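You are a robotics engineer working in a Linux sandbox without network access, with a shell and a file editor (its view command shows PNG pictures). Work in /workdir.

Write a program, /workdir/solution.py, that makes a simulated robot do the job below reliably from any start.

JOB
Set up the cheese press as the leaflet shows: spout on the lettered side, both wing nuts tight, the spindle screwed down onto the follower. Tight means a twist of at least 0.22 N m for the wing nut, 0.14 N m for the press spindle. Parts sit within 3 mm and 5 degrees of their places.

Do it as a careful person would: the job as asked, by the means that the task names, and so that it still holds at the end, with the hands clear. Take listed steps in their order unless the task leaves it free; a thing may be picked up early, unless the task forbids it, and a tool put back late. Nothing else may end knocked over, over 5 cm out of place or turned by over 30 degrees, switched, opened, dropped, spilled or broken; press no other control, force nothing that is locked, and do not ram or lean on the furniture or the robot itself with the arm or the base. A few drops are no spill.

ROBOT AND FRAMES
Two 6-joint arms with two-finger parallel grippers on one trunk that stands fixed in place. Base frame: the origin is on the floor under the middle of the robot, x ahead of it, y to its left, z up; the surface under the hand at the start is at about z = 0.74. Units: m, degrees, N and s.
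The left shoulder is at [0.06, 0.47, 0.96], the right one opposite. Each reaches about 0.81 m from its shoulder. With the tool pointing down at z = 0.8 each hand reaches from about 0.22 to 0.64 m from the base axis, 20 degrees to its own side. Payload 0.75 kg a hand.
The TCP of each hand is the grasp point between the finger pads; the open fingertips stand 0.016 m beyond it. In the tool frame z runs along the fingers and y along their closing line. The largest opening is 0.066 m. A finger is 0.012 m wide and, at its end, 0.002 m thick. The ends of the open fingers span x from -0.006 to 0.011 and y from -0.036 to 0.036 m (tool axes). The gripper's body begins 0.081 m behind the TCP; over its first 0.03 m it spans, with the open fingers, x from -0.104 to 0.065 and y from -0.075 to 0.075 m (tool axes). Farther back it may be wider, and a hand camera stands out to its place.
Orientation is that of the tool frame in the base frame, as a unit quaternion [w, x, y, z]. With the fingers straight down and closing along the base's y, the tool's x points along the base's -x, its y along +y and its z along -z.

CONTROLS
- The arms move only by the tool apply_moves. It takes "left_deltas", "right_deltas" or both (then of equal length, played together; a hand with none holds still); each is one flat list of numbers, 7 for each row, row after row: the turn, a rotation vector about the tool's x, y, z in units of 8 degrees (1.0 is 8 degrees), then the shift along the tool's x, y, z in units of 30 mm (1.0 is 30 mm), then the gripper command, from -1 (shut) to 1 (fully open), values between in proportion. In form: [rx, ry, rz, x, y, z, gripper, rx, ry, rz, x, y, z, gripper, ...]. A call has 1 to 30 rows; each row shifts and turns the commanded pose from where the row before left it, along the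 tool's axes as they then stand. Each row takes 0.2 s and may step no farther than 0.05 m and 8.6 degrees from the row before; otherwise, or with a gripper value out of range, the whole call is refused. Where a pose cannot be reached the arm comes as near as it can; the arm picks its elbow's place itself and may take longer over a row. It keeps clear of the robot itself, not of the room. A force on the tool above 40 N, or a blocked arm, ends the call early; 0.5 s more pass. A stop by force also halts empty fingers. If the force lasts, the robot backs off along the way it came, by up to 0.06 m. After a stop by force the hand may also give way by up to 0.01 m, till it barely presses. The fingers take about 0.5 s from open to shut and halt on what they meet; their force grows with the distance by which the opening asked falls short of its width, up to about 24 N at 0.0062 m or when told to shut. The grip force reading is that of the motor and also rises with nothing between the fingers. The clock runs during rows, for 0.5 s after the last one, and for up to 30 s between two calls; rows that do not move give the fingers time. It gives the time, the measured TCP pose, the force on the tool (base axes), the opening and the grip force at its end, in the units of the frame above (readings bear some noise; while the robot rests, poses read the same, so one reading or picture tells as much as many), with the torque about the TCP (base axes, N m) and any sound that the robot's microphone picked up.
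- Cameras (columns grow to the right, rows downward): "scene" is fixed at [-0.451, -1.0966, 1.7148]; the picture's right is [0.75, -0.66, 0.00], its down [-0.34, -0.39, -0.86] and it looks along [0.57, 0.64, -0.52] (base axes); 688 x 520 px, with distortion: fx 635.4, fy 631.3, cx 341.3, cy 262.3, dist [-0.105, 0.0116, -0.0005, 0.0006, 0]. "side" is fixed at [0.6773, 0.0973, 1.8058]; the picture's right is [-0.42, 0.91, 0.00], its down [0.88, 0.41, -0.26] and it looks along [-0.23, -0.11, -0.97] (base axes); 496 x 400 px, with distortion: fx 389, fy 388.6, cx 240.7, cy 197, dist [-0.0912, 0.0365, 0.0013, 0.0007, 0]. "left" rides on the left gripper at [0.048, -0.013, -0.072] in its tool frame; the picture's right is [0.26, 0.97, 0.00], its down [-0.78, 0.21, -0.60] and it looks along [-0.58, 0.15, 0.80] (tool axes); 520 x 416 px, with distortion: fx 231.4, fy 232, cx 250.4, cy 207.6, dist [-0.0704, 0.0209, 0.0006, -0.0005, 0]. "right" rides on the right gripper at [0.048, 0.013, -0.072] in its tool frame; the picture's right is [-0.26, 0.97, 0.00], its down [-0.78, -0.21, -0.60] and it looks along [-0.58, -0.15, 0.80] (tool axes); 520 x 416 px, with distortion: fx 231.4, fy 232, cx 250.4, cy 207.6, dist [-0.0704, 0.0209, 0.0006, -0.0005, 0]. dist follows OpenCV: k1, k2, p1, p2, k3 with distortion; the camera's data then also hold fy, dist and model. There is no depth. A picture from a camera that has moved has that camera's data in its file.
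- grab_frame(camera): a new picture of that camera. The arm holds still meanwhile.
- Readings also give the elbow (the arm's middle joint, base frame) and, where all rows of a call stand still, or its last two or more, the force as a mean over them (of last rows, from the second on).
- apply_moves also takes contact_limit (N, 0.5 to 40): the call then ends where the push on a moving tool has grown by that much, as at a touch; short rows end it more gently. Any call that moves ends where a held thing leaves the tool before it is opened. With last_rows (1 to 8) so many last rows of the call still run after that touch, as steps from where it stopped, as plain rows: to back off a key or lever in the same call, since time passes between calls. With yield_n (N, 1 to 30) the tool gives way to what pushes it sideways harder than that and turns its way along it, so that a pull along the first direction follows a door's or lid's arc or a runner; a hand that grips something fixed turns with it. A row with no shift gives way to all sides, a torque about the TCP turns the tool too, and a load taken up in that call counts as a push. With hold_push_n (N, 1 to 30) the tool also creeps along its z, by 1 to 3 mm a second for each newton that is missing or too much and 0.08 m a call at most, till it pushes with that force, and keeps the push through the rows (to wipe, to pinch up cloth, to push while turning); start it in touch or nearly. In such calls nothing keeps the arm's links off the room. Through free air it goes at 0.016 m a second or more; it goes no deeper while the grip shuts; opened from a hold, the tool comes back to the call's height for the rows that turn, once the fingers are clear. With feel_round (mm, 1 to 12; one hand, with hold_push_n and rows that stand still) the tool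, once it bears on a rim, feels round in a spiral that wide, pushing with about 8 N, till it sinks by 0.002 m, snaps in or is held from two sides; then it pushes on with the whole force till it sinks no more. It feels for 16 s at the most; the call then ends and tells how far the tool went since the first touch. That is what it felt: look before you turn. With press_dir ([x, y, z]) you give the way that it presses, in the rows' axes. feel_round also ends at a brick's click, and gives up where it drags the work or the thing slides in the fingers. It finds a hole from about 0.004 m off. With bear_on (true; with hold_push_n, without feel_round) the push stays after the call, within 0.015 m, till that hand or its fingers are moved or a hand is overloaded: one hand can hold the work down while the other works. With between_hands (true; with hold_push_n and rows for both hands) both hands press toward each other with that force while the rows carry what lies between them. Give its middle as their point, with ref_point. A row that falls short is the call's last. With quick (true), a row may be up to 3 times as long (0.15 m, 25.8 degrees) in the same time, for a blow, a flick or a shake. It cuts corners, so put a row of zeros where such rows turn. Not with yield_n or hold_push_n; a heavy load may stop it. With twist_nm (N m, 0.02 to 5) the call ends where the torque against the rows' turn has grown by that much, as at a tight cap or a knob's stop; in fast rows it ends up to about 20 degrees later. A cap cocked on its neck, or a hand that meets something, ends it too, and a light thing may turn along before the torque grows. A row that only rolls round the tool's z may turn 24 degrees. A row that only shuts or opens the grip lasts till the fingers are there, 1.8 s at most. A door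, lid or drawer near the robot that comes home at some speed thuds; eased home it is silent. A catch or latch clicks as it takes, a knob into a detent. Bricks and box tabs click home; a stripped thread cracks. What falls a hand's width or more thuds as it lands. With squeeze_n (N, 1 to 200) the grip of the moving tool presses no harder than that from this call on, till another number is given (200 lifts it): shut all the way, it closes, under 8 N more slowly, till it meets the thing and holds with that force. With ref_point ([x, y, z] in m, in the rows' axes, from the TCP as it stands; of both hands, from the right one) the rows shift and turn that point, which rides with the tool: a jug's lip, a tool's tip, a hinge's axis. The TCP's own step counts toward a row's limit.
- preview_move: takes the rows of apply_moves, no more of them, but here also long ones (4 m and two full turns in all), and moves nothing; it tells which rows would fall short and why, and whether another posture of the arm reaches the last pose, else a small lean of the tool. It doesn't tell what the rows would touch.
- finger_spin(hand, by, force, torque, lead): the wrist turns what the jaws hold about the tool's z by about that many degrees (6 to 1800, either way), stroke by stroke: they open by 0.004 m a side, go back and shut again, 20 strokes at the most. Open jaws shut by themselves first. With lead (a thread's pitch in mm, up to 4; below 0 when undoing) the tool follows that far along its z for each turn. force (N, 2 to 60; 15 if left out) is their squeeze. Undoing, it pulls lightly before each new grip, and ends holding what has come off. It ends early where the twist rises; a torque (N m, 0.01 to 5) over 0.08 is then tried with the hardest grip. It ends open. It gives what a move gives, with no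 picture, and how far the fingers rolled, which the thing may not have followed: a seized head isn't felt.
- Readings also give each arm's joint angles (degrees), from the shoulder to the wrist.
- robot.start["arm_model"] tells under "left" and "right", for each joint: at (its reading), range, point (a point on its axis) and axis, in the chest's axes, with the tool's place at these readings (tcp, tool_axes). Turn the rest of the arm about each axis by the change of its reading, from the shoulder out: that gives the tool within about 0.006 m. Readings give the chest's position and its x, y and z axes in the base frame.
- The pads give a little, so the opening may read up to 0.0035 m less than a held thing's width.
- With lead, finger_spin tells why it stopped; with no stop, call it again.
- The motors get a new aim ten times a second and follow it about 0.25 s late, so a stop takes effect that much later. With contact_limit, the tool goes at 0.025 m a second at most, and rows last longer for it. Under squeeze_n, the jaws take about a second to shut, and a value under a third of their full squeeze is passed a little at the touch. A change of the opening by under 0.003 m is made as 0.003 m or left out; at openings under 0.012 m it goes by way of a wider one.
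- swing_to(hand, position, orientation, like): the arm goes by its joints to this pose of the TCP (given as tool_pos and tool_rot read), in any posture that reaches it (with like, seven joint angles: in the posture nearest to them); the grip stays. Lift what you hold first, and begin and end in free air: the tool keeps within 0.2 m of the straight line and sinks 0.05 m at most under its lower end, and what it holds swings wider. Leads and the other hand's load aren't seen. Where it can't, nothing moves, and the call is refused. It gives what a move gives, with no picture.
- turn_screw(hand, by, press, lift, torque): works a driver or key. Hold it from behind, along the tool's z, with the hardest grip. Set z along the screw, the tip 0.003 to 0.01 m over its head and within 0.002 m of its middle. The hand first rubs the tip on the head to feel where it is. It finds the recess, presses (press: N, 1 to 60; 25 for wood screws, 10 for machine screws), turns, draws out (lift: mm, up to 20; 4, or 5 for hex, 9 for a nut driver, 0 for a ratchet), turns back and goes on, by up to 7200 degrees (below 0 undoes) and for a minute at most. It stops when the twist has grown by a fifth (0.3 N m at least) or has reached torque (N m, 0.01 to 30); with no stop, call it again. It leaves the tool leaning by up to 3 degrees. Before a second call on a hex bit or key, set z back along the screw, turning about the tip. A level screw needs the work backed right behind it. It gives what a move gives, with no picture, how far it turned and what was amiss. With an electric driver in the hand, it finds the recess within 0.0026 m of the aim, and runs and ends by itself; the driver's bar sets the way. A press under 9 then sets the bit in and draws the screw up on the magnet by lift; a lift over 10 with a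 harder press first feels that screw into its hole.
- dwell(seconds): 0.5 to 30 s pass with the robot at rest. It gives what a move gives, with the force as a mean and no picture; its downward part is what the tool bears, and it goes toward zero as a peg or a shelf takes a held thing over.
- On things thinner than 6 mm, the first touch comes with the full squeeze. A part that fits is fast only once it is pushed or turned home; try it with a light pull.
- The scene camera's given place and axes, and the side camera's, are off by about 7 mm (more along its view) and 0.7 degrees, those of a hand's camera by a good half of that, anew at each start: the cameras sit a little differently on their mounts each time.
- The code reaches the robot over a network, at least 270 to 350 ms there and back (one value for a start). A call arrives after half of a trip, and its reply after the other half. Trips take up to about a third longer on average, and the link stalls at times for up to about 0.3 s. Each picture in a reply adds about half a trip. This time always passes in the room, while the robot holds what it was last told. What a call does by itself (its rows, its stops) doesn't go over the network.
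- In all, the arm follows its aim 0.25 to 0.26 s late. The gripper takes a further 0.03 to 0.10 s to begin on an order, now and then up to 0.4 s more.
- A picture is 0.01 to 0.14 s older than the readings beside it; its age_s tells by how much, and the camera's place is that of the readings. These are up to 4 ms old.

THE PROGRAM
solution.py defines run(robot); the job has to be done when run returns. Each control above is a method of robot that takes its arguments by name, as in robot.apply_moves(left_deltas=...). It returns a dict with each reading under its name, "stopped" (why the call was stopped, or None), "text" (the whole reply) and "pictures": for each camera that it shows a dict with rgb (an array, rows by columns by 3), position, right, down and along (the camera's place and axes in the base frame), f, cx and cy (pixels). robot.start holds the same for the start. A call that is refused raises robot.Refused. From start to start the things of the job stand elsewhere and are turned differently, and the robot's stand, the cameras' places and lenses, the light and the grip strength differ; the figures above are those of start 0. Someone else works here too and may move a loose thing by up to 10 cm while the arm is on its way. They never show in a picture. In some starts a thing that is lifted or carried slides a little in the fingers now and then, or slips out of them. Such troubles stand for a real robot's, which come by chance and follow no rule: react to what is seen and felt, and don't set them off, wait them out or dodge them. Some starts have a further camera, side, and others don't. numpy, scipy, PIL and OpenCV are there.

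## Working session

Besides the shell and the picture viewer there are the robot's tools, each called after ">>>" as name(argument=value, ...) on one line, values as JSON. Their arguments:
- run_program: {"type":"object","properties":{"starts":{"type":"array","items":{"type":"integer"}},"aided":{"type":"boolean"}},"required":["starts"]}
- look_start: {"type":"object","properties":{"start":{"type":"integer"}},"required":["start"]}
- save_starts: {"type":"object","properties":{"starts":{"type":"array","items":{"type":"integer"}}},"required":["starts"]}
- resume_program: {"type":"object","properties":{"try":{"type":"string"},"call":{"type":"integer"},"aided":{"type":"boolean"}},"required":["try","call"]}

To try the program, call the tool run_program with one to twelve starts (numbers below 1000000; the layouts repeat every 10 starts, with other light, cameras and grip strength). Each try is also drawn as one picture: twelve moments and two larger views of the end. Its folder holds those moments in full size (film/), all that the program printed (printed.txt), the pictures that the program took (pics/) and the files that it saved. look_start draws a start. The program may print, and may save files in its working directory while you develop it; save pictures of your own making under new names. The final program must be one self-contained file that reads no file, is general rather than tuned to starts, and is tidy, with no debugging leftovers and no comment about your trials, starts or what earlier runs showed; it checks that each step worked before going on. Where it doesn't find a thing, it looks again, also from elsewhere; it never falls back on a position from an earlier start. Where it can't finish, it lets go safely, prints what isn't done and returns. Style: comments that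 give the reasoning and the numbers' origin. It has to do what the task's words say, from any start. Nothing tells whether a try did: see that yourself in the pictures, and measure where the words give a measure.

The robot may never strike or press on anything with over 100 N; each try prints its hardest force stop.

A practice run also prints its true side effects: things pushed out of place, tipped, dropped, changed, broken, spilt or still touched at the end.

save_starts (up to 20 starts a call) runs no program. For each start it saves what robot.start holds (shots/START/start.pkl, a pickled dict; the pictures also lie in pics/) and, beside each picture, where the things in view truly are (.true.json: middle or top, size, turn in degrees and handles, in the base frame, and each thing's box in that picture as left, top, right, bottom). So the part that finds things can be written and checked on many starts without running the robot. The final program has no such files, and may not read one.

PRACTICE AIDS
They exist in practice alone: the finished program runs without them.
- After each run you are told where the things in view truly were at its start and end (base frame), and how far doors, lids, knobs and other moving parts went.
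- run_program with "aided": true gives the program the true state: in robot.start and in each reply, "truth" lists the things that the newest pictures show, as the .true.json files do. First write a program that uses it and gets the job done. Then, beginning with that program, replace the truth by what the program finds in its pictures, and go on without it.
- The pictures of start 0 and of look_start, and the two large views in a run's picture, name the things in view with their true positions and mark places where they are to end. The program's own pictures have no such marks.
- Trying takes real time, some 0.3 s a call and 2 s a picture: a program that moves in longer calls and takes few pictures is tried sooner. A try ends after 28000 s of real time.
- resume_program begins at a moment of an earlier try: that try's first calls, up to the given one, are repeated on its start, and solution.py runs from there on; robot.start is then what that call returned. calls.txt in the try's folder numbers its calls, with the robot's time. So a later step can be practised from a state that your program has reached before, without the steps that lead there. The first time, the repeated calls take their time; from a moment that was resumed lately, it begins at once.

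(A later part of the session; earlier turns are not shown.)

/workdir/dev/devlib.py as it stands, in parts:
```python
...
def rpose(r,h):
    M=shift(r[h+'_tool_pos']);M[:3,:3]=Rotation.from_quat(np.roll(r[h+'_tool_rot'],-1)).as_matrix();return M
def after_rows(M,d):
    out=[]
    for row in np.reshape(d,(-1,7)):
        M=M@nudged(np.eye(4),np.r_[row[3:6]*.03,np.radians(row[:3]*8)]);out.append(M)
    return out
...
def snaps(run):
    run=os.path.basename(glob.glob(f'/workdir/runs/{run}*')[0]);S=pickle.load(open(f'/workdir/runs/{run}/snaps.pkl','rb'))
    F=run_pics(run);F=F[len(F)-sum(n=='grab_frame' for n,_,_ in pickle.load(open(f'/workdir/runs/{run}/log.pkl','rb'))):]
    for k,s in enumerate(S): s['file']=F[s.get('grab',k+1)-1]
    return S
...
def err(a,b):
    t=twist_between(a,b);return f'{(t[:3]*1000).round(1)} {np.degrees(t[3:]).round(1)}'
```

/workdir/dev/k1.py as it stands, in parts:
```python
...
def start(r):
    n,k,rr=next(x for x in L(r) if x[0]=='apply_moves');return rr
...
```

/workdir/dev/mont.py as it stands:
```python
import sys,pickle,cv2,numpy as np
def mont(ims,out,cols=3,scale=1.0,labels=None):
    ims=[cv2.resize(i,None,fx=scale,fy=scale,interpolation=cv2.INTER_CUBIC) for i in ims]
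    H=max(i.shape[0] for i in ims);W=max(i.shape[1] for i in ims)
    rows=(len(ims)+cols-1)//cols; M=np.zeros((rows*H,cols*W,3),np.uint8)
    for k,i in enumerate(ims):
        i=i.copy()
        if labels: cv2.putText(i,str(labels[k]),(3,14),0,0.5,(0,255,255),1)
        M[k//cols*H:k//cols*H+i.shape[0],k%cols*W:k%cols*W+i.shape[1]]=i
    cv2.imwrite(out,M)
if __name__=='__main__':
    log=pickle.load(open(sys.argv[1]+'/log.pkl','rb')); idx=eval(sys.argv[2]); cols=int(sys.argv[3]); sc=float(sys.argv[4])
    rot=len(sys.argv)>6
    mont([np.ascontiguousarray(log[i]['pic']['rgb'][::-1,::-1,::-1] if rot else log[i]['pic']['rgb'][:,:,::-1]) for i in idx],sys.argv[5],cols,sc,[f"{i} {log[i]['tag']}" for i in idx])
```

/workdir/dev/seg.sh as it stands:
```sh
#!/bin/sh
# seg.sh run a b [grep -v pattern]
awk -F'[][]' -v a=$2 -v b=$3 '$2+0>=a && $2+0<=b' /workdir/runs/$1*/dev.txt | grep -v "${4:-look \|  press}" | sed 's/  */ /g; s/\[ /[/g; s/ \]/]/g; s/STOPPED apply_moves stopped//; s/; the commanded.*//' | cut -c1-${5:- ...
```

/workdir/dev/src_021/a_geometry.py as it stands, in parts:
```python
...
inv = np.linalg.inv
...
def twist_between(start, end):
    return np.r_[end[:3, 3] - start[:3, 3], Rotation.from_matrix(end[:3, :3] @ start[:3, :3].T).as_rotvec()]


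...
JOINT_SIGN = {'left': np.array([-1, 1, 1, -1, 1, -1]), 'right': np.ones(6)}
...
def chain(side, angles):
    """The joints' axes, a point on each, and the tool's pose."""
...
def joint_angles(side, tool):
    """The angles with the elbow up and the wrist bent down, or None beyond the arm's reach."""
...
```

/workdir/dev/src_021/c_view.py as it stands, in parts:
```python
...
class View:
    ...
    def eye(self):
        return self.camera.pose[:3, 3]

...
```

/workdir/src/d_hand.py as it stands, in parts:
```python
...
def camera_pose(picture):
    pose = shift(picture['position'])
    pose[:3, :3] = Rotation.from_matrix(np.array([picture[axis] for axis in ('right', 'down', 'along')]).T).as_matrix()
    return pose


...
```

```bash
cd /workdir/dev; sed -i "s#open(f'/workdir/shots/{run.split(\"start\")\[1\]}/start.pkl','rb'))#open('/workdir/shots/0/start.pkl','rb'))#" lag.py; cat > lag.py <<'E'
from devlib import *
run=glob.glob(f'/workdir/runs/{sys.argv[1]}*')[0];L=pickle.load(open(run+'/log.pkl','rb'));a,b=int(sys.argv[2]),int(sys.argv[3])
def commands(L):
    """reconstructs the commanded poses: from the last stop, or fitted to the first reply"""
    first={h:None for h in('left','right')};C={};out=[]
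    st=glob.glob(run+'/pics/000_left.json')
    for h in first:
        d=json.load(open(run+f'/pics/000_{h}.json'));P=camera_pose(d);s0=pickle.load(open('/workdir/shots/0/start.pkl','rb'));C[h]=P@inv(inv(rpose(s0,h))@camera_pose(s0['pictures'][h]))
    for n,k,r in L:
        if n!='apply_moves': out.append(None);continue
        h='left' if 'left_deltas' in k else 'right';W=after_rows(C[h],k[h+'_deltas']);C[h]=W[-1];M=rpose(r,h)
        if r['stopped']: C[h]=M
        out.append((h,W,M))
    return out
for i,x in enumerate(commands(L)[:b]):
    if x and i>=a:
        h,W,M=x;r=L[i][2];q=joint_angles(h,M);c=joint_angles(h,W[-1]);print(i+1,h[0],len(W),q.round(2),'q-cmd',None if c is None else (q-c).round(2),'meas-cmd',(twist_between(W[-1],M)[:3]*1000).round(1),r[h+'_wrist_force'])
        if len(sys.argv)>4:
            for w in W: print('      ',(joint_angles(h,w)-q).round(2))
E
python3 lag.py 022_start41 512 560; python3 lag.py 022_start41 523 527 v
```

```text
513 l 27 [-38.29  30.98  76.09 -65.03  49.52  87.25] q-cmd [-0.23  0.52 -0.4   0.08 -0.14  0.09] meas-cmd [-0.1 -2.5 -2.8] [1.4, -1.6, 0.0]
515 r 4 [  44.11   35.54   54.08    1.84   91.1  -107.27] q-cmd [-0.07  1.61 -1.76 -0.03  1.13  0.34] meas-cmd [ 2.3  1.3 -5.3] [-4.2, -4.2, -3.4]
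518 r 9 [  43.7    35.47   55.16    2.57   89.36 -107.73] q-cmd [-0.26  2.41 -2.92  0.12  1.75 -0.13] meas-cmd [ 4.7  1.9 -6.6] [7.4, 6.8, 1.5]
521 r 9 [  43.77   34.8    56.03    2.63   88.65 -107.9 ] q-cmd [-0.37  2.31 -2.56  0.02  1.45 -0.27] meas-cmd [ 5.6  0.8 -7.5] [8.6, 7.4, 1.7]
524 r 9 [  43.79   34.27   58.34    2.49   87.73 -107.46] q-cmd [-0.5   1.59 -2.31 -0.08  1.2   0.2 ] meas-cmd [ 6.6 -0.2 -2.2] [7.4, 6.9, 4.1]
527 r 10 [  43.95   35.47   55.26    2.7    89.06 -107.82] q-cmd [-0.34  2.16 -2.56 -0.09  1.57 -0.07] meas-cmd [ 5.3  0.4 -6.3] [8.8, 7.9, 1.3]
530 r 9 [  43.35   34.3    58.3     2.47   88.01 -107.79] q-cmd [-0.2   1.61 -2.19 -0.37  1.26  0.17] meas-cmd [ 5.   0.4 -3.1] [7.5, 6.4, 3.7]
533 r 10 [  43.83   36.05   54.37    2.83   89.59 -107.7 ] q-cmd [-0.31  2.44 -2.89 -0.17  1.84 -0.01] meas-cmd [ 5.5  0.5 -7.1] [8.6, 8.5, 2.0]
536 r 9 [  43.61   35.02   56.16    2.95   88.63 -107.61] q-cmd [-0.09  2.44 -2.68 -0.07  1.66  0.23] meas-cmd [ 3.8  2.2 -8.1] [8.2, 7.7, 0.8]
539 r 9 [  43.67   34.32   58.25    2.94   87.91 -107.71] q-cmd [-0.26  1.96 -2.53 -0.14  1.32  0.14] meas-cmd [ 5.5  1.5 -4.4] [8.1, 8.4, 2.8]
542 r 3 [  43.63   34.36   58.19    2.99   87.43 -107.76] q-cmd [-0.42  0.96 -2.3   0.35  1.7   0.09] meas-cmd [3.8 0.1 3.4] [0.3, -1.2, 4.3]
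543 r 3 [  43.72   34.37   58.21    2.76   87.11 -107.67] q-cmd [-0.25  0.04 -1.82  0.12  1.1   0.28] meas-cmd [3.5 0.8 9.1] [-2.0, -1.5, 6.7]
546 r 1 [  43.66   34.68   57.06    3.17   87.94 -107.7 ] q-cmd [-0.13  1.3  -1.58  0.11  1.12  0.19] meas-cmd [ 2.   0.8 -3.5] [-4.8, -5.7, -2.2]
547 r 9 [  43.34   36.04   54.38    3.15   89.54 -108.19] q-cmd [-0.12  2.33 -2.89 -0.08  1.83 -0.09] meas-cmd [ 4.   1.9 -6.1] [7.7, 8.5, 2.0]
550 r 9 [  43.64   35.     56.47    3.11   88.32 -107.96] q-cmd [-0.14  2.26 -2.33 -0.19  1.34  0.1 ] meas-cmd [ 4.3  1.5 -8.3] [9.2, 8.5, 2.7]
553 r 9 [  43.35   35.3    56.55    3.09   88.22 -108.26] q-cmd [-0.04  2.29 -2.3  -0.18  1.32 -0.05] meas-cmd [ 3.6  2.  -8.8] [10.1, 8.5, 1.5]
556 r 10 [  43.49   34.91   56.2     3.07   88.53 -107.98] q-cmd [-0.21  2.33 -2.46 -0.27  1.34  0.13] meas-cmd [ 5.3  1.1 -8.2] [8.8, 8.0, 1.9]
559 r 3 [  43.47   34.79   56.97    3.08   87.87 -107.9 ] q-cmd [-0.39  1.38 -1.78  0.16  0.78  0.24] meas-cmd [ 4.9  0.6 -3.2] [6.4, 6.1, 1.8]
560 r 3 [  43.48   34.78   57.47    3.08   87.39 -107.91] q-cmd [-0.3   0.78 -1.74  0.14  0.81  0.33] meas-cmd [4.2 0.9 2.1] [4.5, 4.9, 6.5]
524 r 9 [  43.79   34.27   58.34    2.49   87.73 -107.46] q-cmd [-0.5   1.59 -2.31 -0.08  1.2   0.2 ] meas-cmd [ 6.6 -0.2 -2.2] [7.4, 6.9, 4.1]
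       [ 0.35 -1.78  0.24  0.1  -0.52 -0.17]
       [ 0.5   0.3   0.64 -0.84  1.09 -0.81]
       [ 0.5   0.3   0.64 -0.84  1.09 -0.81]
       [ 0.5  -1.58  1.21  0.01 -0.03 -0.28]
       [ 0.5  -1.64  1.63  0.08 -0.48 -0.2 ]
       [ 0.5  -1.61  1.97  0.08 -0.84 -0.2 ]
       [ 0.5  -1.59  2.31  0.08 -1.2  -0.2 ]
       [ 0.5  -1.59  2.31  0.08 -1.2  -0.2 ]
       [ 0.5  -1.59  2.31  0.08 -1.2  -0.2 ]
527 r 10 [  43.95   35.47   55.26    2.7    89.06 -107.82] q-cmd [-0.34  2.16 -2.56 -0.09  1.57 -0.07] meas-cmd [ 5.3  0.4 -6.3] [8.8, 7.9, 1.3]
       [ 0.34 -2.94  2.97 -0.12 -1.12  0.17]
       [ 0.34 -2.97  2.33 -0.13 -0.45  0.17]
       [ 0.34 -0.26  0.04 -0.79  0.72 -0.66]
       [ 0.34 -0.26  0.04 -0.79  0.72 -0.66]
       [ 0.34 -2.14  1.42  0.01 -0.39 -0.01]
       [ 0.34 -2.2   1.85  0.09 -0.83  0.07]
       [ 0.34 -2.18  2.21  0.09 -1.2   0.07]
       [ 0.34 -2.16  2.56  0.09 -1.57  0.07]
       [ 0.34 -2.16  2.56  0.09 -1.57  0.07]
       [ 0.34 -2.16  2.56  0.09 -1.57  0.07]
```

```bash
cd /workdir/dev; python3 lag.py 022_start41 514 521 v;  python3 lag.py 022_start41 529 539 v
```

```text
515 r 4 [  44.11   35.54   54.08    1.84   91.1  -107.27] q-cmd [-0.07  1.61 -1.76 -0.03  1.13  0.34] meas-cmd [ 2.3  1.3 -5.3] [-4.2, -4.2, -3.4]
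       [ 0.18 -2.41  2.66  0.3  -1.63 -0.12]
       [ 0.18 -2.41  2.66  0.3  -1.63 -0.12]
       [ 0.18 -2.41  2.66  0.3  -1.63 -0.12]
       [ 0.07 -1.61  1.76  0.03 -1.13 -0.34]
518 r 9 [  43.7    35.47   55.16    2.57   89.36 -107.73] q-cmd [-0.26  2.41 -2.92  0.12  1.75 -0.13] meas-cmd [ 4.7  1.9 -6.6] [7.4, 6.8, 1.5]
       [ 0.47 -1.53  0.69 -0.71  0.61  0.13]
       [ 0.26 -2.15  1.16 -1.07  0.04 -0.61]
       [ 0.26 -2.15  1.16 -1.07  0.04 -0.61]
       [ 0.26 -2.37  1.75 -0.2  -0.56  0.04]
       [ 0.26 -2.44  2.19 -0.12 -1.01  0.12]
       [ 0.26 -2.43  2.56 -0.12 -1.38  0.12]
       [ 0.26 -2.41  2.92 -0.12 -1.75  0.13]
       [ 0.26 -2.41  2.92 -0.12 -1.75  0.13]
       [ 0.26 -2.41  2.92 -0.12 -1.75  0.13]
521 r 9 [  43.77   34.8    56.03    2.63   88.65 -107.9 ] q-cmd [-0.37  2.31 -2.56  0.02  1.45 -0.27] meas-cmd [ 5.6  0.8 -7.5] [8.6, 7.4, 1.7]
       [ 0.19 -1.81 -0.69 -0.18  0.69  0.3 ]
       [ 0.37 -2.08  0.85 -1.04  0.86 -0.46]
       [ 0.37 -2.08  0.85 -1.04  0.86 -0.46]
       [ 0.37 -2.29  1.43 -0.1  -0.27  0.19]
       [ 0.37 -2.35  1.86 -0.02 -0.72  0.26]
       [ 0.37 -2.33  2.21 -0.02 -1.09  0.27]
       [ 0.37 -2.31  2.56 -0.02 -1.45  0.27]
       [ 0.37 -2.31  2.56 -0.02 -1.45  0.27]
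       [ 0.37 -2.31  2.56 -0.02 -1.45  0.27]
530 r 9 [  43.35   34.3    58.3     2.47   88.01 -107.79] q-cmd [-0.2   1.61 -2.19 -0.37  1.26  0.17] meas-cmd [ 5.   0.4 -3.1] [7.5, 6.4, 3.7]
       [ 0.94 -0.99 -0.48  0.32 -0.51  0.03]
       [ 0.2  -1.4   0.51 -0.49  1.05 -0.9 ]
       [ 0.2  -1.4   0.51 -0.49  1.05 -0.9 ]
       [ 0.2  -1.6   1.08  0.29 -0.08 -0.25]
       [ 0.2  -1.66  1.5   0.37 -0.52 -0.17]
       [ 0.2  -1.64  1.85  0.37 -0.89 -0.17]
       [ 0.2  -1.61  2.19  0.37 -1.26 -0.17]
       [ 0.2  -1.61  2.19  0.37 -1.26 -0.17]
       [ 0.2  -1.61  2.19  0.37 -1.26 -0.17]
533 r 10 [  43.83   36.05   54.37    2.83   89.59 -107.7 ] q-cmd [-0.31  2.44 -2.89 -0.17  1.84 -0.01] meas-cmd [ 5.5  0.5 -7.1] [8.6, 8.5, 2.0]
       [-0.28 -3.47  3.51 -0.   -1.16 -0.26]
       [-0.28 -3.5   2.85 -0.   -0.47 -0.26]
       [ 0.31 -0.53  0.35 -0.68  0.46 -0.45]
       [ 0.31 -0.53  0.35 -0.68  0.46 -0.45]
       [ 0.31 -2.41  1.74  0.1  -0.64 -0.06]
       [ 0.31 -2.47  2.17  0.17 -1.09  0.01]
       [ 0.31 -2.46  2.53  0.17 -1.47  0.01]
       [ 0.31 -2.44  2.89  0.17 -1.84  0.01]
       [ 0.31 -2.44  2.89  0.17 -1.84  0.01]
       [ 0.31 -2.44  2.89  0.17 -1.84  0.01]
536 r 9 [  43.61   35.02   56.16    2.95   88.63 -107.61] q-cmd [-0.09  2.44 -2.68 -0.07  1.66  0.23] meas-cmd [ 3.8  2.2 -8.1] [8.2, 7.7, 0.8]
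       [ 0.53 -1.49 -1.36  0.05  0.69 -0.08]
       [ 0.09 -2.22  0.99 -0.78  0.1  -0.96]
       [ 0.09 -2.22  0.99 -0.78  0.1  -0.96]
       [ 0.09 -2.43  1.57 -0.01 -0.49 -0.31]
       [ 0.09 -2.48  1.99  0.07 -0.93 -0.23]
       [ 0.09 -2.46  2.34  0.07 -1.3  -0.23]
       [ 0.09 -2.44  2.68  0.07 -1.66 -0.23]
       [ 0.09 -2.44  2.68  0.07 -1.66 -0.23]
       [ 0.09 -2.44  2.68  0.07 -1.66 -0.23]
539 r 9 [  43.67   34.32   58.25    2.94   87.91 -107.71] q-cmd [-0.26  1.96 -2.53 -0.14  1.32  0.14] meas-cmd [ 5.5  1.5 -4.4] [8.1, 8.4, 2.8]
       [ 0.03 -1.74  0.59  0.07 -0.94 -0.13]
       [ 0.26 -1.75  0.86 -0.87  0.98 -0.86]
       [ 0.26 -1.75  0.86 -0.87  0.98 -0.86]
       [ 0.26 -1.96  1.43  0.06 -0.14 -0.22]
       [ 0.26 -2.01  1.85  0.14 -0.59 -0.14]
       [ 0.26 -1.99  2.19  0.14 -0.95 -0.14]
       [ 0.26 -1.96  2.53  0.14 -1.32 -0.14]
       [ 0.26 -1.96  2.53  0.14 -1.32 -0.14]
       [ 0.26 -1.96  2.53  0.14 -1.32 -0.14]
```

```bash
cd /workdir/dev; python3 - <<'E'
from devlib import *
L=pickle.load(open('/workdir/runs/022_start41/log.pkl','rb'))
for i in range(505,522):
    n,k,r=L[i]
    if n=='apply_moves': print(i+1,[x for x in k if 'deltas' in x],len(list(k.values())[0])//7,joint_angles('right',rpose(r,'right')).round(2),r['right_joint angles'],r['t'])
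for s in snaps('022_start41'):
    if 505<s['call']<522 and s['side']=='right': print(s['call'],s['angles'].round(2))
E
python3 lag.py 022_start41 508 512 v | tail -32
```

```text
507 ['right_deltas'] 5 [19.13 35.87 93.96  2.72 50.41 12.58] [19.1, 35.9, 0.0, 93.9, 2.7, 50.4, 12.6] 987.9
508 ['right_deltas'] 1 [19.11 35.85 93.98  2.72 50.41 12.55] [19.1, 35.9, 0.0, 93.9, 2.7, 50.4, 12.5] 989.1
509 ['right_deltas'] 7 [19.01 31.08 93.14  2.82 55.6  12.38] [19.0, 31.2, 0.0, 93.0, 2.8, 55.8, 12.4] 991.3
511 ['right_deltas'] 26 [  44.     36.37   50.3     1.25   93.7  -108.38] [44.0, 36.5, 0.0, 50.2, 1.1, 93.8, -108.3] 998.2
513 ['left_deltas'] 27 [  44.02   36.35   50.3     1.19   93.82 -108.36] [44.0, 36.4, 0.0, 50.2, 1.2, 93.8, -108.3] 1005.7
515 ['right_deltas'] 4 [  44.11   35.54   54.08    1.84   91.1  -107.27] [44.1, 35.6, 0.0, 54.0, 1.8, 91.1, -107.2] 1008.0
518 ['right_deltas'] 9 [  43.7    35.47   55.16    2.57   89.36 -107.73] [43.8, 35.5, 0.0, 55.1, 2.4, 89.3, -107.7] 1012.1
521 ['right_deltas'] 9 [  43.77   34.8    56.03    2.63   88.65 -107.9 ] [43.8, 34.9, 0.0, 56.0, 2.5, 88.7, -107.9] 1016.1
506 [19.13 33.34 93.69  2.27 53.22 12.92]
510 [19.02 31.05 93.15  2.8  55.61 12.41]
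512 [  43.92   36.91   49.34    1.28   94.24 -108.38]
517 [  43.99   36.04   53.17    1.96   91.58 -107.36]
520 [  43.66   35.85   54.45    2.6    89.73 -107.75]
       [ 0.11 -0.36  0.48 -0.77 -1.7   0.2 ]
       [ 0.11 -1.45  0.16 -0.76 -0.29  0.21]
       [ 0.11 -1.45  0.16 -0.76 -0.29  0.21]
       [ 0.11 -1.45  0.16 -0.76 -0.29  0.21]
       [ 0.1  -0.65  0.57 -0.56 -0.56  0.33]
511 r 26 [  44.     36.37   50.3     1.25   93.7  -108.38] q-cmd [-0.18  1.84 -2.58 -0.07  1.3  -0.04] meas-cmd [ 4.6  1.9 -3.3] [0.7, 1.4, 0.2]
       [-24.5   -5.97  41.93   1.31 -37.17 118.71]
       [-23.8   -6.06  39.58   1.6  -34.73 114.76]
       [-22.74  -6.32  36.06   1.82 -31.08 108.83]
       [-21.69  -6.53  32.54   2.04 -27.43 102.91]
       [-20.64  -6.71  29.02   2.25 -23.78  96.98]
       [-19.59  -6.87  25.51   2.47 -20.13  91.06]
       [-18.54  -7.01  22.01   2.68 -16.48  85.14]
       [-17.49  -7.14  18.51   2.88 -12.84  79.22]
       [-16.45  -7.25  15.01   3.09  -9.2   73.31]
       [-15.4   -7.37  11.53   3.29  -5.57  67.39]
       [-14.36  -7.48   8.06   3.48  -1.94  61.47]
       [-13.32  -7.59   4.6    3.68   1.68  55.55]
       [-11.96  -5.51   4.39   2.81   0.84  49.98]
       [-10.6   -5.01   4.15   2.48   0.57  44.41]
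       [-9.24 -4.51  3.91  2.15  0.29 38.84]
       [-7.88 -4.01  3.67  1.82  0.02 33.26]
       [-6.52 -3.52  3.42  1.49 -0.25 27.69]
       [-5.16 -3.02  3.18  1.15 -0.52 22.12]
       [-3.79 -2.52  2.93  0.82 -0.79 16.54]
       [-2.43 -2.02  2.69  0.48 -1.06 10.97]
       [-1.07 -1.52  2.44  0.14 -1.32  5.4 ]
       [-0.16 -1.18  2.28 -0.09 -1.5   1.68]
       [ 0.3  -1.02  2.19 -0.2  -1.59 -0.17]
       [ 0.3  -1.02  2.19 -0.2  -1.59 -0.17]
       [ 0.3  -1.02  2.19 -0.2  -1.59 -0.17]
       [ 0.18 -1.84  2.58  0.07 -1.3   0.04]
```

```bash
cd /workdir/dev; cat > mt.py <<'E'
from devlib import *
run=os.path.basename(glob.glob(f'/workdir/runs/{sys.argv[1]}*')[0]);side=sys.argv[2]
L=pickle.load(open(f'/workdir/runs/{run}/log.pkl','rb'));S=snaps(run);M0=None
for s in S[::int(sys.argv[3])]:
    if s['side']!=side: continue
    r=next(L[i][2] for i in range(s['call']-1,-1,-1) if L[i][0]=='apply_moves');d=json.load(open(s['file'][:-4]+'.json'))
    M=inv(rpose(r,side))@camera_pose(d);M0=M if M0 is None else M0;q=joint_angles(side,rpose(r,side))
    print(s['call'],q.round(0),err(M0,M),(s['angles']-q).round(2))
print(d);print(M0)
E
python3 mt.py 022_start41 right 9
```

```text
33 [ 27.  35. 104.  73.  42. -62.] [0. 0. 0.] [0. 0. 0.] [ 0.    0.08  0.07  0.3  -0.14 -0.42]
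67 [  39.   45.   78.   75.   41. -106.] [ 0.4 -0.5 -0.4] [-0.1  0.1  0.1] [-0.11  0.22 -0.28 -0.1   0.15  0.05]
90 [  31.   34.   99.   58.   75. -138.] [ 0.8 -0.8 -0.8] [-0.   0.1  0.1] [-0.08  0.31 -0.42 -0.    0.13  0.  ]
116 [ 55.  39.  94. -87.  33. 111.] [0.1 0.3 0.3] [0.1 0.  0.1] [-0.02  0.16 -0.05 -0.3   0.16  0.28]
145 [ 63.  28. 102. -69.  54. 111.] [ 0.1  0.5 -0.1] [ 0.  -0.   0.1] [ 0.02  0.09  0.04 -0.22  0.09  0.27]
204 [106.  29. 105. -55.  80. 131.] [ 0.2  0.3 -0.2] [-0.1  0.1 -0. ] [ 0.01  0.02  0.12 -0.07 -0.14  0.02]
279 [ 91.  31. 110. -77.  79.  75.] [-0.  -0.1 -0.1] [-0.1 -0.   0.1] [-0.06 -0.14  0.21 -0.19 -0.1   0.03]
300 [ 14.  50.  56.   4.  72. -46.] [-0.2 -0.1 -0.6] [-0.1  0.   0.1] [-0.08  0.09 -0.19  0.11  0.06 -0.14]
319 [43. 35. 49.  2. 94. -3.] [-0.2 -0.2 -0.9] [-0.1  0.   0.1] [-0.11 -0.08  0.08  0.06 -0.1  -0.11]
371 [21. 56. 47.  2. 74. 12.] [-0.3  0.5 -0.6] [-0.1  0.1  0.1] [-0.01 -0.06  0.1   0.01 -0.1  -0.05]
407 [ 64.  33.  75.   3.  67. -13.] [ 0.2 -0.8 -0.3] [-0.1  0.   0.2] [-0.19 -0.06  0.16  0.09 -0.18 -0.18]
447 [53. 33. 57.  2. 92. 82.] [ 0.   0.8 -0.7] [-0.   0.1  0.1] [ 0.05  0.05 -0.11 -0.06  0.09  0.07]
463 [53. 32. 61.  2. 88. 82.] [-0.3  0.6 -0.8] [-0.   0.2  0.1] [-0.    0.03 -0.08  0.02  0.08 -0.02]
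506 [19. 33. 94.  2. 53. 13.] [-0.1  0.5 -0.7] [0.  0.1 0.1] [ 0.01 -0.07  0.09 -0.07 -0.06  0.02]
523 [  44.   35.   56.    3.   89. -108.] [ 1.  -0.3 -0.9] [-0.1  0.1  0.1] [-0.12  0.38 -0.71  0.03  0.38 -0.09]
552 [  44.   35.   56.    3.   88. -108.] [ 1.  -0.6 -0.6] [-0.   0.1  0.1] [-0.12  0.41 -0.72  0.08  0.31 -0.09]
582 [  44.   35.   56.    3.   89. -108.] [ 1.  -0.7 -0.7] [-0.1 -0.   0.1] [-0.13  0.48 -0.88  0.14  0.47 -0.06]
617 [  43.   34.   57.    4.   88. -108.] [ 0.7 -0.6 -0.7] [-0.1  0.1  0.1] [-0.07  0.41 -0.73  0.02  0.36 -0.04]
646 [  43.   35.   56.    4.   88. -109.] [ 0.9 -0.7 -0.7] [-0.1  0.1  0. ] [-0.1   0.44 -0.79  0.06  0.39 -0.16]
679 [  43.   35.   56.    4.   88. -109.] [ 0.7 -0.8 -0.3] [-0.1 -0.   0.1] [-0.09  0.51 -0.85  0.11  0.48 -0.11]
711 [  43.   34.   58.    4.   87. -109.] [ 0.9 -0.7 -0. ] [-0.1  0.   0.1] [-0.09  0.48 -0.73  0.07  0.36 -0.09]
741 [  43.   34.   60.    4.   87. -109.] [ 1.1 -0.7 -0.4] [-0.1 -0.   0.1] [-0.12  0.47 -0.79  0.11  0.4  -0.11]
802 [  44.   36.   55.    3.   89. -108.] [ 0.7 -0.8 -0.6] [-0.1 -0.   0.1] [-0.09  0.51 -0.92  0.12  0.51 -0.08]
831 [  44.   35.   56.    3.   89. -108.] [ 0.6 -0.4 -0.5] [-0.  0.  0.] [-0.09  0.31 -0.53  0.1   0.23 -0.16]
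863 [  44.   34.   58.    3.   88. -108.] [ 0.8 -0.6 -0.7] [-0.   0.   0.1] [-0.1   0.4  -0.71  0.11  0.35 -0.05]
893 [  44.   35.   57.    3.   88. -108.] [ 0.9 -0.3 -0.8] [-0.   0.1  0.2] [-0.11  0.34 -0.64  0.07  0.32 -0.04]
965 [ 23.  26. 110. 110.  68.  40.] [ 0.3  0.5 -0.4] [-0.1  0.   0. ] [ 0.04 -0.14  0.03 -0.01 -0.21  0.04]
1016 [43. 36. 55.  2. 91. 79.] [ 0.   0.6 -0.8] [-0.   0.1  0.1] [ 0.03 -0.01 -0.02  0.02  0.03  0.01]
1053 [  85.   24.  115. -107.   67.  -41.] [ 0.3 -0.3  0.1] [-0.  0. -0.] [-0.03  0.03 -0.26  0.14 -0.18 -0.42]
1115 [64. 33. 58.  2. 89. 47.] [-0.   0.2 -0.7] [-0.1  0.   0.1] [ 0.   -0.18  0.26 -0.03 -0.19 -0.02]
{'position': [0.2255, -0.0071, 1.0482], 'right': [-0.0374, 0.9991, 0.021], 'down': [0.8238, 0.019, 0.5667], 'along': [0.5657, 0.0384, -0.8237], 'f': 231.4, 'cx': 250.4, 'cy': 207.6, 'fy': 232.0, 'dist': [-0.0704, 0.0209, 0.0006, -0.0005, 0], 'model': 'radial', 'age_s': 0.026}
[[-0.255  -0.7756 -0.5774  0.0491]
 [ 0.9669 -0.2041 -0.1528  0.0132]
 [ 0.0007 -0.5973  0.802  -0.0707]
 [ 0.      0.      0.      1.    ]]
```

```bash
cd /workdir/dev; cat > mt2.py <<'E'
from devlib import *
for run in sys.argv[1:]:
  run=os.path.basename(glob.glob(f'/workdir/runs/{run}*')[0])
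  L=pickle.load(open(f'/workdir/runs/{run}/log.pkl','rb'));S=snaps(run)
  for side in ('left','right'):
    A=[];B=[];rest=[];Q=[];Ms=[]
    for s in S:
        if s['side']!=side: continue
        i=next(i for i in range(s['call']-1,-1,-1) if L[i][0]=='apply_moves');r=L[i][2];d=json.load(open(s['file'][:-4]+'.json'))
        P=rpose(r,side);A.append(np.c_[P[:3,:3],np.eye(3)]);B.append(np.array(d['position'])-P[:3,3]);rest.append(side+'_deltas' not in L[i][1]);Q.append(joint_angles(side,P));Ms.append(inv(P)@camera_pose(d))
    A,B,rest=np.array(A),np.array(B),np.array(rest)
    x=np.linalg.lstsq(A.reshape(-1,6),B.ravel(),rcond=None)[0];e=(B-A@x)*1000
    x3=np.linalg.lstsq(A[:,:,:3].reshape(-1,3),B.ravel(),rcond=None)[0];e3=(B-A[:,:,:3]@x3)*1000
    print(run,side,len(A),rest.sum(),(x*1000).round(2),'rms',e.std(0).round(2),'rest',e[rest].std(0).round(2) if rest.any() else '','no offset',np.sqrt((e3**2).mean(0)).round(2))
print([k for k in L[0][2]],L[0][2].get('chest position'),L[600][2].get('chest position'))
E
python3 mt2.py 022_start41 022_start42 022_start45 022_start47
```

```text
022_start41 left 194 144 [ 48.24 -12.75 -72.41   0.82  -0.46  -0.16] rms [0.16 0.15 0.2 ] rest [0.15 0.14 0.16] no offset [0.38 0.39 0.28]
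022_start41 right 259 25 [ 49.63  13.17 -71.39   0.64   0.44  -0.05] rms [0.19 0.17 0.23] rest [0.17 0.14 0.12] no offset [0.57 0.46 0.25]
022_start42 left 147 81 [ 48.29 -12.81 -72.36   0.69  -0.87  -0.16] rms [0.17 0.18 0.18] rest [0.15 0.15 0.15] no offset [0.52 0.63 0.34]
022_start42 right 187 25 [ 48.33  12.78 -72.49   0.95   0.21  -0.09] rms [0.23 0.25 0.23] rest [0.09 0.22 0.13] no offset [0.69 0.42 0.39]
022_start45 left 181 119 [ 48.29 -12.81 -72.43  -0.49  -0.99  -0.17] rms [0.17 0.16 0.17] rest [0.13 0.14 0.15] no offset [0.61 0.68 0.29]
022_start45 right 241 23 [ 48.26  12.85 -72.39   0.65  -0.84  -0.05] rms [0.18 0.18 0.2 ] rest [0.13 0.1  0.08] no offset [0.66 0.64 0.34]
022_start47 left 118 60 [ 48.26 -12.83 -72.35   0.92  -0.67  -0.22] rms [0.21 0.17 0.17] rest [0.21 0.14 0.14] no offset [0.76 0.4  0.3 ]
022_start47 right 162 23 [ 48.34  12.79 -72.42   0.93   0.52  -0.  ] rms [0.22 0.18 0.24] rest [0.21 0.17 0.12] no offset [0.66 0.49 0.45]
['stopped', 'text', 't', 'left_tool_pos', 'left_tool_rot', 'left_wrist_force', 'left_ft_torque', 'left_finger_gap', 'left_finger_force', 'left_joint angles', 'left_elbow', 'right_tool_pos', 'right_tool_rot', 'right_wrist_force', 'right_ft_torque', 'right_finger_gap', 'right_finger_force', 'right_joint angles', 'right_elbow', "left joints allow a turn about the tool's z of", 'chest position', 'chest axes', 'truth'] [-0.0, 0.0, 0.96] None
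```

```bash
cd /workdir/dev; python3 - <<'E'
from devlib import *
for run in '41 42 45 47'.split():
    L=pickle.load(open(f'/workdir/runs/022_start{run}/log.pkl','rb'))
    for side in('left','right'):
        d=[];dq=[]
        for n,k,r in L:
            if n=='apply_moves' and side+'_deltas' in k:
                q=np.delete(r[side+'_joint angles'],2)*JOINT_SIGN[side];d.append(twist_between(chain(side,q)[2],rpose(r,side)))
        d=np.array(d);print(run,side,(d.mean(0)[:3]*1000).round(2),(d.std(0)[:3]*1000).round(2),np.degrees(d.mean(0)[3:]).round(2),np.degrees(d.std(0)[3:]).round(2))
E
```

```text
41 left [-0.24  0.16  0.17] [0.32 0.28 0.38] [-0.02  0.01  0.04] [0.06 0.08 0.06]
41 right [-0.21 -0.22  0.17] [0.28 0.28 0.31] [ 0.02  0.01 -0.04] [0.06 0.07 0.06]
42 left [-0.2   0.17  0.15] [0.3  0.28 0.36] [-0.02 -0.    0.05] [0.06 0.07 0.07]
42 right [-0.17 -0.21  0.23] [0.28 0.28 0.34] [ 0.02 -0.02 -0.04] [0.07 0.07 0.06]
45 left [-0.25  0.14  0.16] [0.3  0.23 0.39] [-0.02  0.01  0.03] [0.06 0.07 0.07]
45 right [-0.23 -0.21  0.14] [0.27 0.27 0.33] [ 0.01 -0.02 -0.04] [0.07 0.07 0.06]
47 left [-0.29  0.13  0.16] [0.26 0.32 0.34] [-0.02  0.01  0.03] [0.06 0.07 0.06]
47 right [-0.18 -0.22  0.19] [0.27 0.26 0.31] [ 0.02 -0.01 -0.04] [0.07 0.06 0.06]
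```

```bash
cd /workdir; sh dev/seg.sh 022_start41 1016 1131 "  press\|peck\|  at " 170 | head -60;  sh dev/seg.sh 022_start42 870 910 "  press\|peck\|  at " 170 | head -40
```

```text
[1016] look 424 right bas98 boa89 cro43 tra85 nut38 was59
[1016] located 0.7545454545454545 [-0.8 -0.3 1.9] [0.9 -0.9 28.1] TRUE [0.435, -0.106] z183-206 yaw176 tilt0
[1016] t 1855.4
[1016] CHECKPOINT nut1 call 1016
[1018] look 425 right boa89 nut72
[1018] TAKE nut right lean 10 [-1.2825 51.0497 66.0941 13.4488 61.6891 -88.8598]
[1021] look 426 right boa96 nut82
[1024] look 427 right boa94 nut77
[1028] look 428 right boa96 nut80
[1028] took 0.0445 [0.9 0.8 -1.4] [-5.3 -0.7 0.5]
[1031] look 429 right bas92 cro26 tra67 tub80 nut77 was54 was85 tip88 nut79
[1033] look 430 left bas90 boa93 cro99 tra93 mol92 tub87 tub100 fol56 nut78 was95 tip97 nut90
[1035] look 431 left bas90 boa91 cro98 tra96 mol89 tub85 tub91 fol53 nut75 was92 tip97 nut85
[1036] look 432 right bas92 cro30 tra62 tub68 nut79 was39 was90 tip87 nut78
[1038] look 433 left bas89 boa93 cro95 tra92 mol91 tub82 tub91 fol59 nut79 was97 nut88
[1039] look 434 right bas93 cro42 tra59 tub84 nut81 was36 was87 nut77
[1041] look 435 left bas89 boa90 cro95 tra95 mol91 tub85 tub91 fol71 nut83 was97 nut90
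[1042] look 436 right bas88 cro56 tra61 tub73 nut83 was44 was89 nut77
[1045] look 437 left bas91 boa92 cro94 tra94 mol89 tub85 tub91 fol71 nut76 was91 nut90
[1046] look 438 right bas92 cro33 tra68 tub85 nut80 was42 was89 nut74
[1046] pressed [-0.2 0.5 1.3] [-2.4 3.8 -0.2]
[1049] look 439 left bas90 boa92 cro96 tra92 mol90 tub85 tub82 fol68 nut78 was95 nut79
[1050] look 440 right bas98 cro21 tra73 tub82 nut73 was36 was92 nut77
[1052] look 441 left bas92 boa91 cro96 tra94 mol91 tub88 tub100 fol74 nut80 was98 nut86
[1053] look 442 right bas72 cro23 tra73 tub88 nut80 was42 was92 nut76
[1056] look 443 left bas92 boa91 cro98 tra94 mol87 tub88 tub91 fol65 nut84 was96 nut91
[1057] look 444 right bas72 cro37 tra77 tub92 nut82 was42 was90 nut80
[1057] pressed [-1.4 -0.4 -10.3] [-0.4 1.6 0.2]
[1064] look 445 right bas94 cro33 tra93 mol87 nut83 was83
[1064] located 0.816 [-0.4 -0.7 9.6] [-1.5 -0. 150.6] TRUE [0.275, -0.005] z191-214 yaw119 tilt0
[1067] look 446 right bas91 cro45 tra91 mol86 nut75 was83
[1071] stroke 69.6 [-4.1 -6.2 -4.] [0.03 0.02 0.05] 0.0161 [-1.4 0.6 202.5 TRUE [0.275, -0.004] z190-213 yaw-8 tilt0
[1072] stroke 69.5 [-0.7 -0.2 0.6] [-0.07 0.13 0.05] 0.0161 [-1.9 1. 202.8 TRUE [0.275, -0.003] z190-213 yaw173 tilt0
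[1073] stroke 69.5 [-2.1 -1.7 0.1] [-0.04 -0.01 0.07] 0.0161 [-2.1 2. 203.4 TRUE [0.275, -0.003] z189-212 yaw-6 tilt0
[1074] stroke 69.7 [-1.6 -0.3 0.5] [0. 0.02 0.05] 0.0163 [-2.3 1.8 203.2 TRUE [0.274, -0.003] z189-212 yaw174 tilt0
[1075] stroke 69.5 [-0.6 -1.8 -0.7] [-0.02 0.07 0.04] 0.0163 [-2.8 2. 203.4 TRUE [0.274, -0.003] z188-211 yaw-5 tilt0
[1076] stroke 69.3 [-0.8 1.7 0.7] [-0.2 0.08 0.07] 0.0163 [-3.2 2.2 204.1 TRUE [0.274, -0.002] z187-210 yaw176 tilt0
[1077] stroke 69.5 [2.3 7. 2.] [-0.25 0.09 0.05] 0.0163 [-4.1 2.8 203.7 TRUE [0.274, -0.002] z187-210 yaw-4 tilt0
[1078] stroke 69.4 [0.7 4.8 0.5] [-0.34 0.03 0.09] 0.0161 [-5.5 4. 203.6 TRUE [0.274, -0.001] z186-209 yaw178 tilt0
[1079] stroke 69.7 [-0.4 3.5 0.] [-0.34 0.11 0.07] 0.0161 [-6.6 4.1 203.7 TRUE [0.272, -0.001] z185-208 yaw-1 tilt0
[1080] stroke 69.4 [-3.9 2.1 0.] [0.17 -0.12 0.06] 0.0133 [-13.3 8.3 204.2 TRUE [0.27, 0.003] z185-208 yaw-173 tilt0
[1081] stroke 69.2 [-6.1 2.6 -3.9] [0.1 -0.01 0.13] 0.0029 [-22.1 11.9 204.4 TRUE [0.268, 0.006] z185-208 yaw-5 tilt0
[1081] TROUBLE the fingers closed to 2.9 mm on the nut
[1087] look 447 right bas52 cro39 tra56 mol41 nut25 was33
[1087] located 0.525 [-0. 0. 5.] [-0.1 0.1 30.] TRUE [0.267, 0.007] z184-207 yaw-6 tilt0
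[1091] look 448 right bas35 boa100 cro31 tra35 mol40 tub80 nut61 nut31 was42 was30
[1095] stroke 69.1 [0.8 4.8 3.2] [0.24 0.09 0.08] 0.0163 [-5. 2.1 203.2 TRUE [0.263, -0.001] z184-207 yaw-9 tilt0
[1096]  in row 15 (right hand): the torque grew by the amount asked
[1096] stroke -79.9 [-0.4 -0.2 1.7] [0.11 0.01 0.06] 0.0029 [0.5 -4.5 205.5 TRUE [0.262, 0.001] z185-209 yaw-38 tilt2
[1096] TROUBLE the fingers closed to 2.9 mm on the nut
[1102] look 449 right bas46 boa97 cro33 tra28 mol35 nut46 nut50 was33 was33
[1102] located 0.5203252032520326 [-0. 0. 10.] [-0.1 0.1 45.] TRUE [0.259, -0.003] z184-207 yaw-34 tilt0
[1105] look 450 right bas46 boa100 cro29 tra34 mol26 nut41 was35
[1109]  in row 6 (right hand): the torque grew by the amount asked
[1109] stroke 62.9 [0.5 0.1 0.3] [-0.16 0.02 -0.03] 0.0029 [2.2 -2.6 201.2 TRUE [0.256, -0.006] z184-207 yaw-3 tilt0
[1109] TROUBLE the fingers closed to 2.9 mm on the nut
[1115] look 451 right bas37 boa100 cro32 tra28 mol32 nut48 was36
[1115] located 0.5476190476190477 [-0. 0. 15.] [-0.5 0.4 165.] TRUE [0.256, -0.006] z184-207 yaw-3 tilt0
[1119] look 452 right bas45 cro30 tra38 mol24 nut34 was45
[1124]  in row 4 (right hand): the torque grew by the amount asked
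[874] look 323 right bas92 cro75 tra78 mol51 nut81 was82
[874] located 0.8095238095238095 [-0.1 -0.7 9.9] [0.1 -1.4 166.1] TRUE [0.278, 0.022] z191-214 yaw128 tilt0
[877] look 324 right bas94 cro75 tra80 mol42 nut64 was79
[879] stroke 69.9 [-1.6 -4.7 0.2] [0.13 -0.05 0.04] 0.0163 [0.3 -1.5 200.7 TRUE [0.278, 0.022] z190-213 yaw-1 tilt0
[880] stroke 69.7 [-2.2 -0.8 -0.4] [-0.07 0.23 0.08] 0.0163 [-1.1 -0.9 201.5 TRUE [0.278, 0.023] z190-213 yaw-180 tilt0
[881] stroke 69.5 [-1.9 -3. -1.1] [0.05 0.2 0.01] 0.0163 [-1.2 -0.7 201.1 TRUE [0.278, 0.023] z189-212 yaw1 tilt0
[882] stroke 69.8 [2.5 6.7 2.7] [-0.13 0.22 0.05] 0.0163 [-1.9 -0.3 200.9 TRUE [0.278, 0.023] z189-212 yaw-179 tilt0
[883] stroke 69.7 [-0.1 3.1 0.6] [-0.16 0.23 0.06] 0.0163 [-3.7 -0.1 201.8 TRUE [0.277, 0.024] z188-211 yaw3 tilt0
[884] stroke 69.8 [0.8 3.6 2.2] [-0.16 0.23 0.02] 0.0163 [-3.1 -0. 202.2 TRUE [0.277, 0.024] z187-210 yaw-176 tilt0
[885] stroke 69.6 [-3.6 -3.3 -0.3] [-0.12 0.19 0.07] 0.0163 [-4.8 1.2 202. TRUE [0.277, 0.025] z187-210 yaw6 tilt0
[886] stroke 69.7 [2.2 9.2 5.3] [-0.24 0.21 0.05] 0.0163 [-5.3 1.9 202.8 TRUE [0.275, 0.026] z186-209 yaw-173 tilt0
[887] stroke 69.3 [-3.5 0.8 0.1] [-0.08 0. 0.12] 0.0142 [-10.8 4.4 201.5 TRUE [0.274, 0.028] z186-209 yaw17 tilt0
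[888] stroke 69.3 [-4.7 -0.5 0.3] [0.27 -0.14 0.08] 0.0132 [-15.4 7.5 202.4 TRUE [0.271, 0.031] z185-208 yaw-165 tilt0
[889] stroke 68.8 [-3.8 6.8 -1.8] [-0.09 0.13 0.2] 0.0031 [-22.3 10. 204. TRUE [0.271, 0.036] z186-210 yaw6 tilt1
[889] TROUBLE the fingers closed to 3.1 mm on the nut
[895] look 325 right bas48 cro46 tra26 mol55 nut39 was52
[895] located 0.515625 [-0. -0. 15.] [-0.3 -0.3 150.] TRUE [0.269, 0.037] z184-207 yaw5 tilt0
[898] look 326 right bas36 cro24 tra41 mol44 tub42 nut37 was28
[903]  in row 14 (right hand): the torque grew by the amount asked
[903] stroke 59.6 [1.9 1.4 2.4] [-0.04 0.08 -0.05] 0.0 [-4. -1.3 203. TRUE [0.269, 0.037] z184-207 yaw-8 tilt0
[903] TROUBLE the fingers closed to 0.0 mm on the nut
[909] look 327 right bas24 cro29 tra53 mol46 tub48 nut39 was27
[909] located 0.45081967213114754 [-0. -0. 5.] [-0.3 -0.3 150.] TRUE [0.268, 0.037] z184-207 yaw0 tilt0
[909] TROUBLE the nut is not on its thread
```

```bash
cd /workdir/dev; python3 lag.py 022_start41 1067 1083; python3 - <<'E'
import pickle,numpy as np
L=pickle.load(open('/workdir/runs/022_start41/log.pkl','rb'))
np.set_printoptions(precision=4,suppress=True,linewidth=200)
print(np.reshape(L[1078][1]['right_deltas'],(-1,7)));print(L[1078][2]['text'][:1800])
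E
```

```text
1068 r 5 [ 64.16  32.83  64.44   2.45  83.18 -58.09] q-cmd [ 0.3  -0.37  1.11 -0.29 -0.12 -0.24] meas-cmd [-3.3 -2.9 -2.5] [-1.7, -5.1, -2.7]
1069 r 4 [ 64.17  33.    64.09   2.18  82.56 -58.11] q-cmd [ 0.28 -0.19  0.93 -0.55 -0.59 -0.31] meas-cmd [-1.3 -1.3 -3.2] [0.7, 2.8, 0.5]
1070 r 4 [ 64.13  33.07  64.33   2.57  83.15 -58.29] q-cmd [ 0.23 -0.12  1.16 -0.15 -0.2  -0.5 ] meas-cmd [-3.2 -3.  -5. ] [-2.1, -3.5, -1.9]
1071 r 15 [64.47 33.08 64.37  2.16 83.09 69.59] q-cmd [ 0.57 -0.11  1.2  -0.57 -0.27 -0.82] meas-cmd [-4.6 -2.3 -5.3] [-4.1, -6.2, -4.0]
1072 r 26 [64.52 33.02 64.41  2.2  83.   69.52] q-cmd [ 0.62 -0.17  1.24 -0.52 -0.36 -0.89] meas-cmd [-5.1 -1.9 -5. ] [-0.7, -0.2, 0.6]
1073 r 26 [64.58 33.11 64.15  2.24 83.07 69.46] q-cmd [ 0.67 -0.08  0.98 -0.48 -0.28 -0.95] meas-cmd [-5.3 -0.9 -4.4] [-2.1, -1.7, 0.1]
1074 r 26 [64.59 33.05 64.29  2.25 82.98 69.69] q-cmd [ 0.68 -0.14  1.12 -0.47 -0.37 -0.72] meas-cmd [-5.5 -1.1 -4.6] [-1.6, -0.3, 0.5]
1075 r 26 [64.65 33.04 64.27  2.25 83.02 69.53] q-cmd [ 0.74 -0.15  1.1  -0.47 -0.34 -0.89] meas-cmd [-6.  -0.9 -4.4] [-0.6, -1.8, -0.7]
1076 r 26 [64.68 32.94 64.3   2.29 82.98 69.32] q-cmd [ 0.77 -0.25  1.14 -0.43 -0.38 -1.09] meas-cmd [-6.4 -0.7 -3.7] [-0.8, 1.7, 0.7]
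1077 r 26 [64.76 33.02 64.24  2.4  83.   69.5 ] q-cmd [ 0.85 -0.17  1.07 -0.32 -0.36 -0.91] meas-cmd [-7.3 -0.1 -4.1] [2.3, 7.0, 2.0]
1078 r 26 [64.94 33.06 64.2   2.44 82.89 69.45] q-cmd [ 1.03 -0.13  1.03 -0.28 -0.46 -0.96] meas-cmd [-8.7  1.1 -4.2] [0.7, 4.8, 0.5]
1079 r 26 [65.07 33.05 64.19  2.4  83.01 69.71] q-cmd [ 1.17 -0.14  1.02 -0.32 -0.35 -0.71] meas-cmd [-9.8  1.2 -4.1] [-0.4, 3.5, 0.0]
1080 r 26 [65.75 33.06 64.07  2.9  82.82 69.4 ] q-cmd [ 1.84 -0.13  0.9   0.18 -0.54 -1.01] meas-cmd [-16.4   5.4  -3.5] [-3.9, 2.1, 0.0]
1081 r 26 [66.71 33.01 64.13  3.15 82.77 69.19] q-cmd [ 2.81 -0.18  0.96  0.43 -0.59 -1.22] meas-cmd [-25.2   9.   -3.3] [-6.1, 2.6, -3.9]
1082 r 1 [66.87 33.03 64.25  2.94 82.55 69.13] q-cmd [ 0.41 -0.07  1.3  -0.35 -0.58 -0.45] meas-cmd [-3.6 -2.1 -6.2] [1.2, 3.8, -1.7]
1083 r 1 [66.77 32.9  64.4   2.84 82.48 69.05] q-cmd [ 0.32 -0.2   1.45 -0.45 -0.64 -0.53] meas-cmd [-2.6 -2.9 -5.9] [1.3, 4.8, 0.2]
[[-0.     -0.      0.     -0.     -0.      0.      0.7576]
 [-0.      0.     -2.8125 -0.     -0.      0.      0.7576]
 [-0.      0.     -2.8125 -0.      0.      0.      0.7576]
 [-0.      0.     -2.8125  0.      0.      0.      0.7576]
 [-0.     -0.     -2.8125  0.      0.      0.      0.7576]
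 [-0.     -0.     -2.8125  0.     -0.      0.      0.7576]
 [ 0.     -0.     -2.8125 -0.     -0.     -0.      0.7576]
 [ 0.     -0.     -2.8125  0.     -0.      0.      0.7576]
 [-0.      0.     -2.8125  0.      0.      0.      0.7576]
 [ 0.      0.     -0.      0.      0.      0.      0.7576]
 [ 0.      0.     -0.      0.      0.      0.     -1.    ]
 [ 0.     -0.      1.5     0.      0.      0.     -1.    ]
 [-0.     -0.      1.5     0.      0.      0.     -1.    ]
 [ 0.     -0.      1.5     0.      0.      0.     -1.    ]
 [-0.     -0.      1.5     0.      0.      0.     -1.    ]
 [ 0.      0.      1.5     0.      0.      0.     -1.    ]
 [-0.     -0.      1.5     0.      0.      0.     -1.    ]
 [ 0.      0.      1.5    -0.      0.      0.     -1.    ]
 [-0.     -0.      1.5     0.      0.      0.     -1.    ]
 [-0.     -0.      1.5     0.      0.      0.     -1.    ]
 [-0.     -0.      1.5    -0.     -0.      0.     -1.    ]
 [ 0.     -0.      1.5     0.      0.      0.     -1.    ]
 [-0.      0.      1.5    -0.      0.      0.     -1.    ]
 [-0.      0.      1.5     0.     -0.      0.     -1.    ]
 [ 0.     -0.      1.5     0.      0.      0.     -1.    ]
 [-0.      0.      1.5    -0.     -0.      0.     -1.    ]]
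t: 2045.3
left_tool_pos: [0.3006, 0.4694, 1.0625]
left_tool_rot: [0.007, 0.002, 1.0, -0.001]
left_wrist_force: [-0.1, 0.0, 0.1]
left_ft_torque: [0.01, -0.03, -0.01]
left_finger_gap: 0.066
left_finger_force: 0.1
left_joint angles: [0.1, -23.0, 0.0, 112.4, 0.1, 89.7, -0.2]
left_elbow: [-0.0019, 0.4701, 1.2589]
right_tool_pos: [0.2677, -0.0034, 0.9414]
right_tool_rot: [-0.02, 0.043, 0.999, 0.006]
right_wrist_force: [-0.4, 3.5, 0.0]
right_ft_torque: [-0.34, 0.11, 0.07]
right_finger_gap: 0.0161
right_finger_force: 32.7
right_joint angles: [65.1, 33.1, 0.0, 64.1, 2.4, 83.0, 69.6]
right_elbow: [0.15, -0.2761, 1.1791]
right joints allow a turn about the tool's z of: [100.0, -240.0]
chest position: [-0.0, 0.0001, 0.96]
chest axes: [[1.0, 0.0, 0.0], [0.0, 1.0, 0.0], [0.0, 0.0, 1.0]]
```

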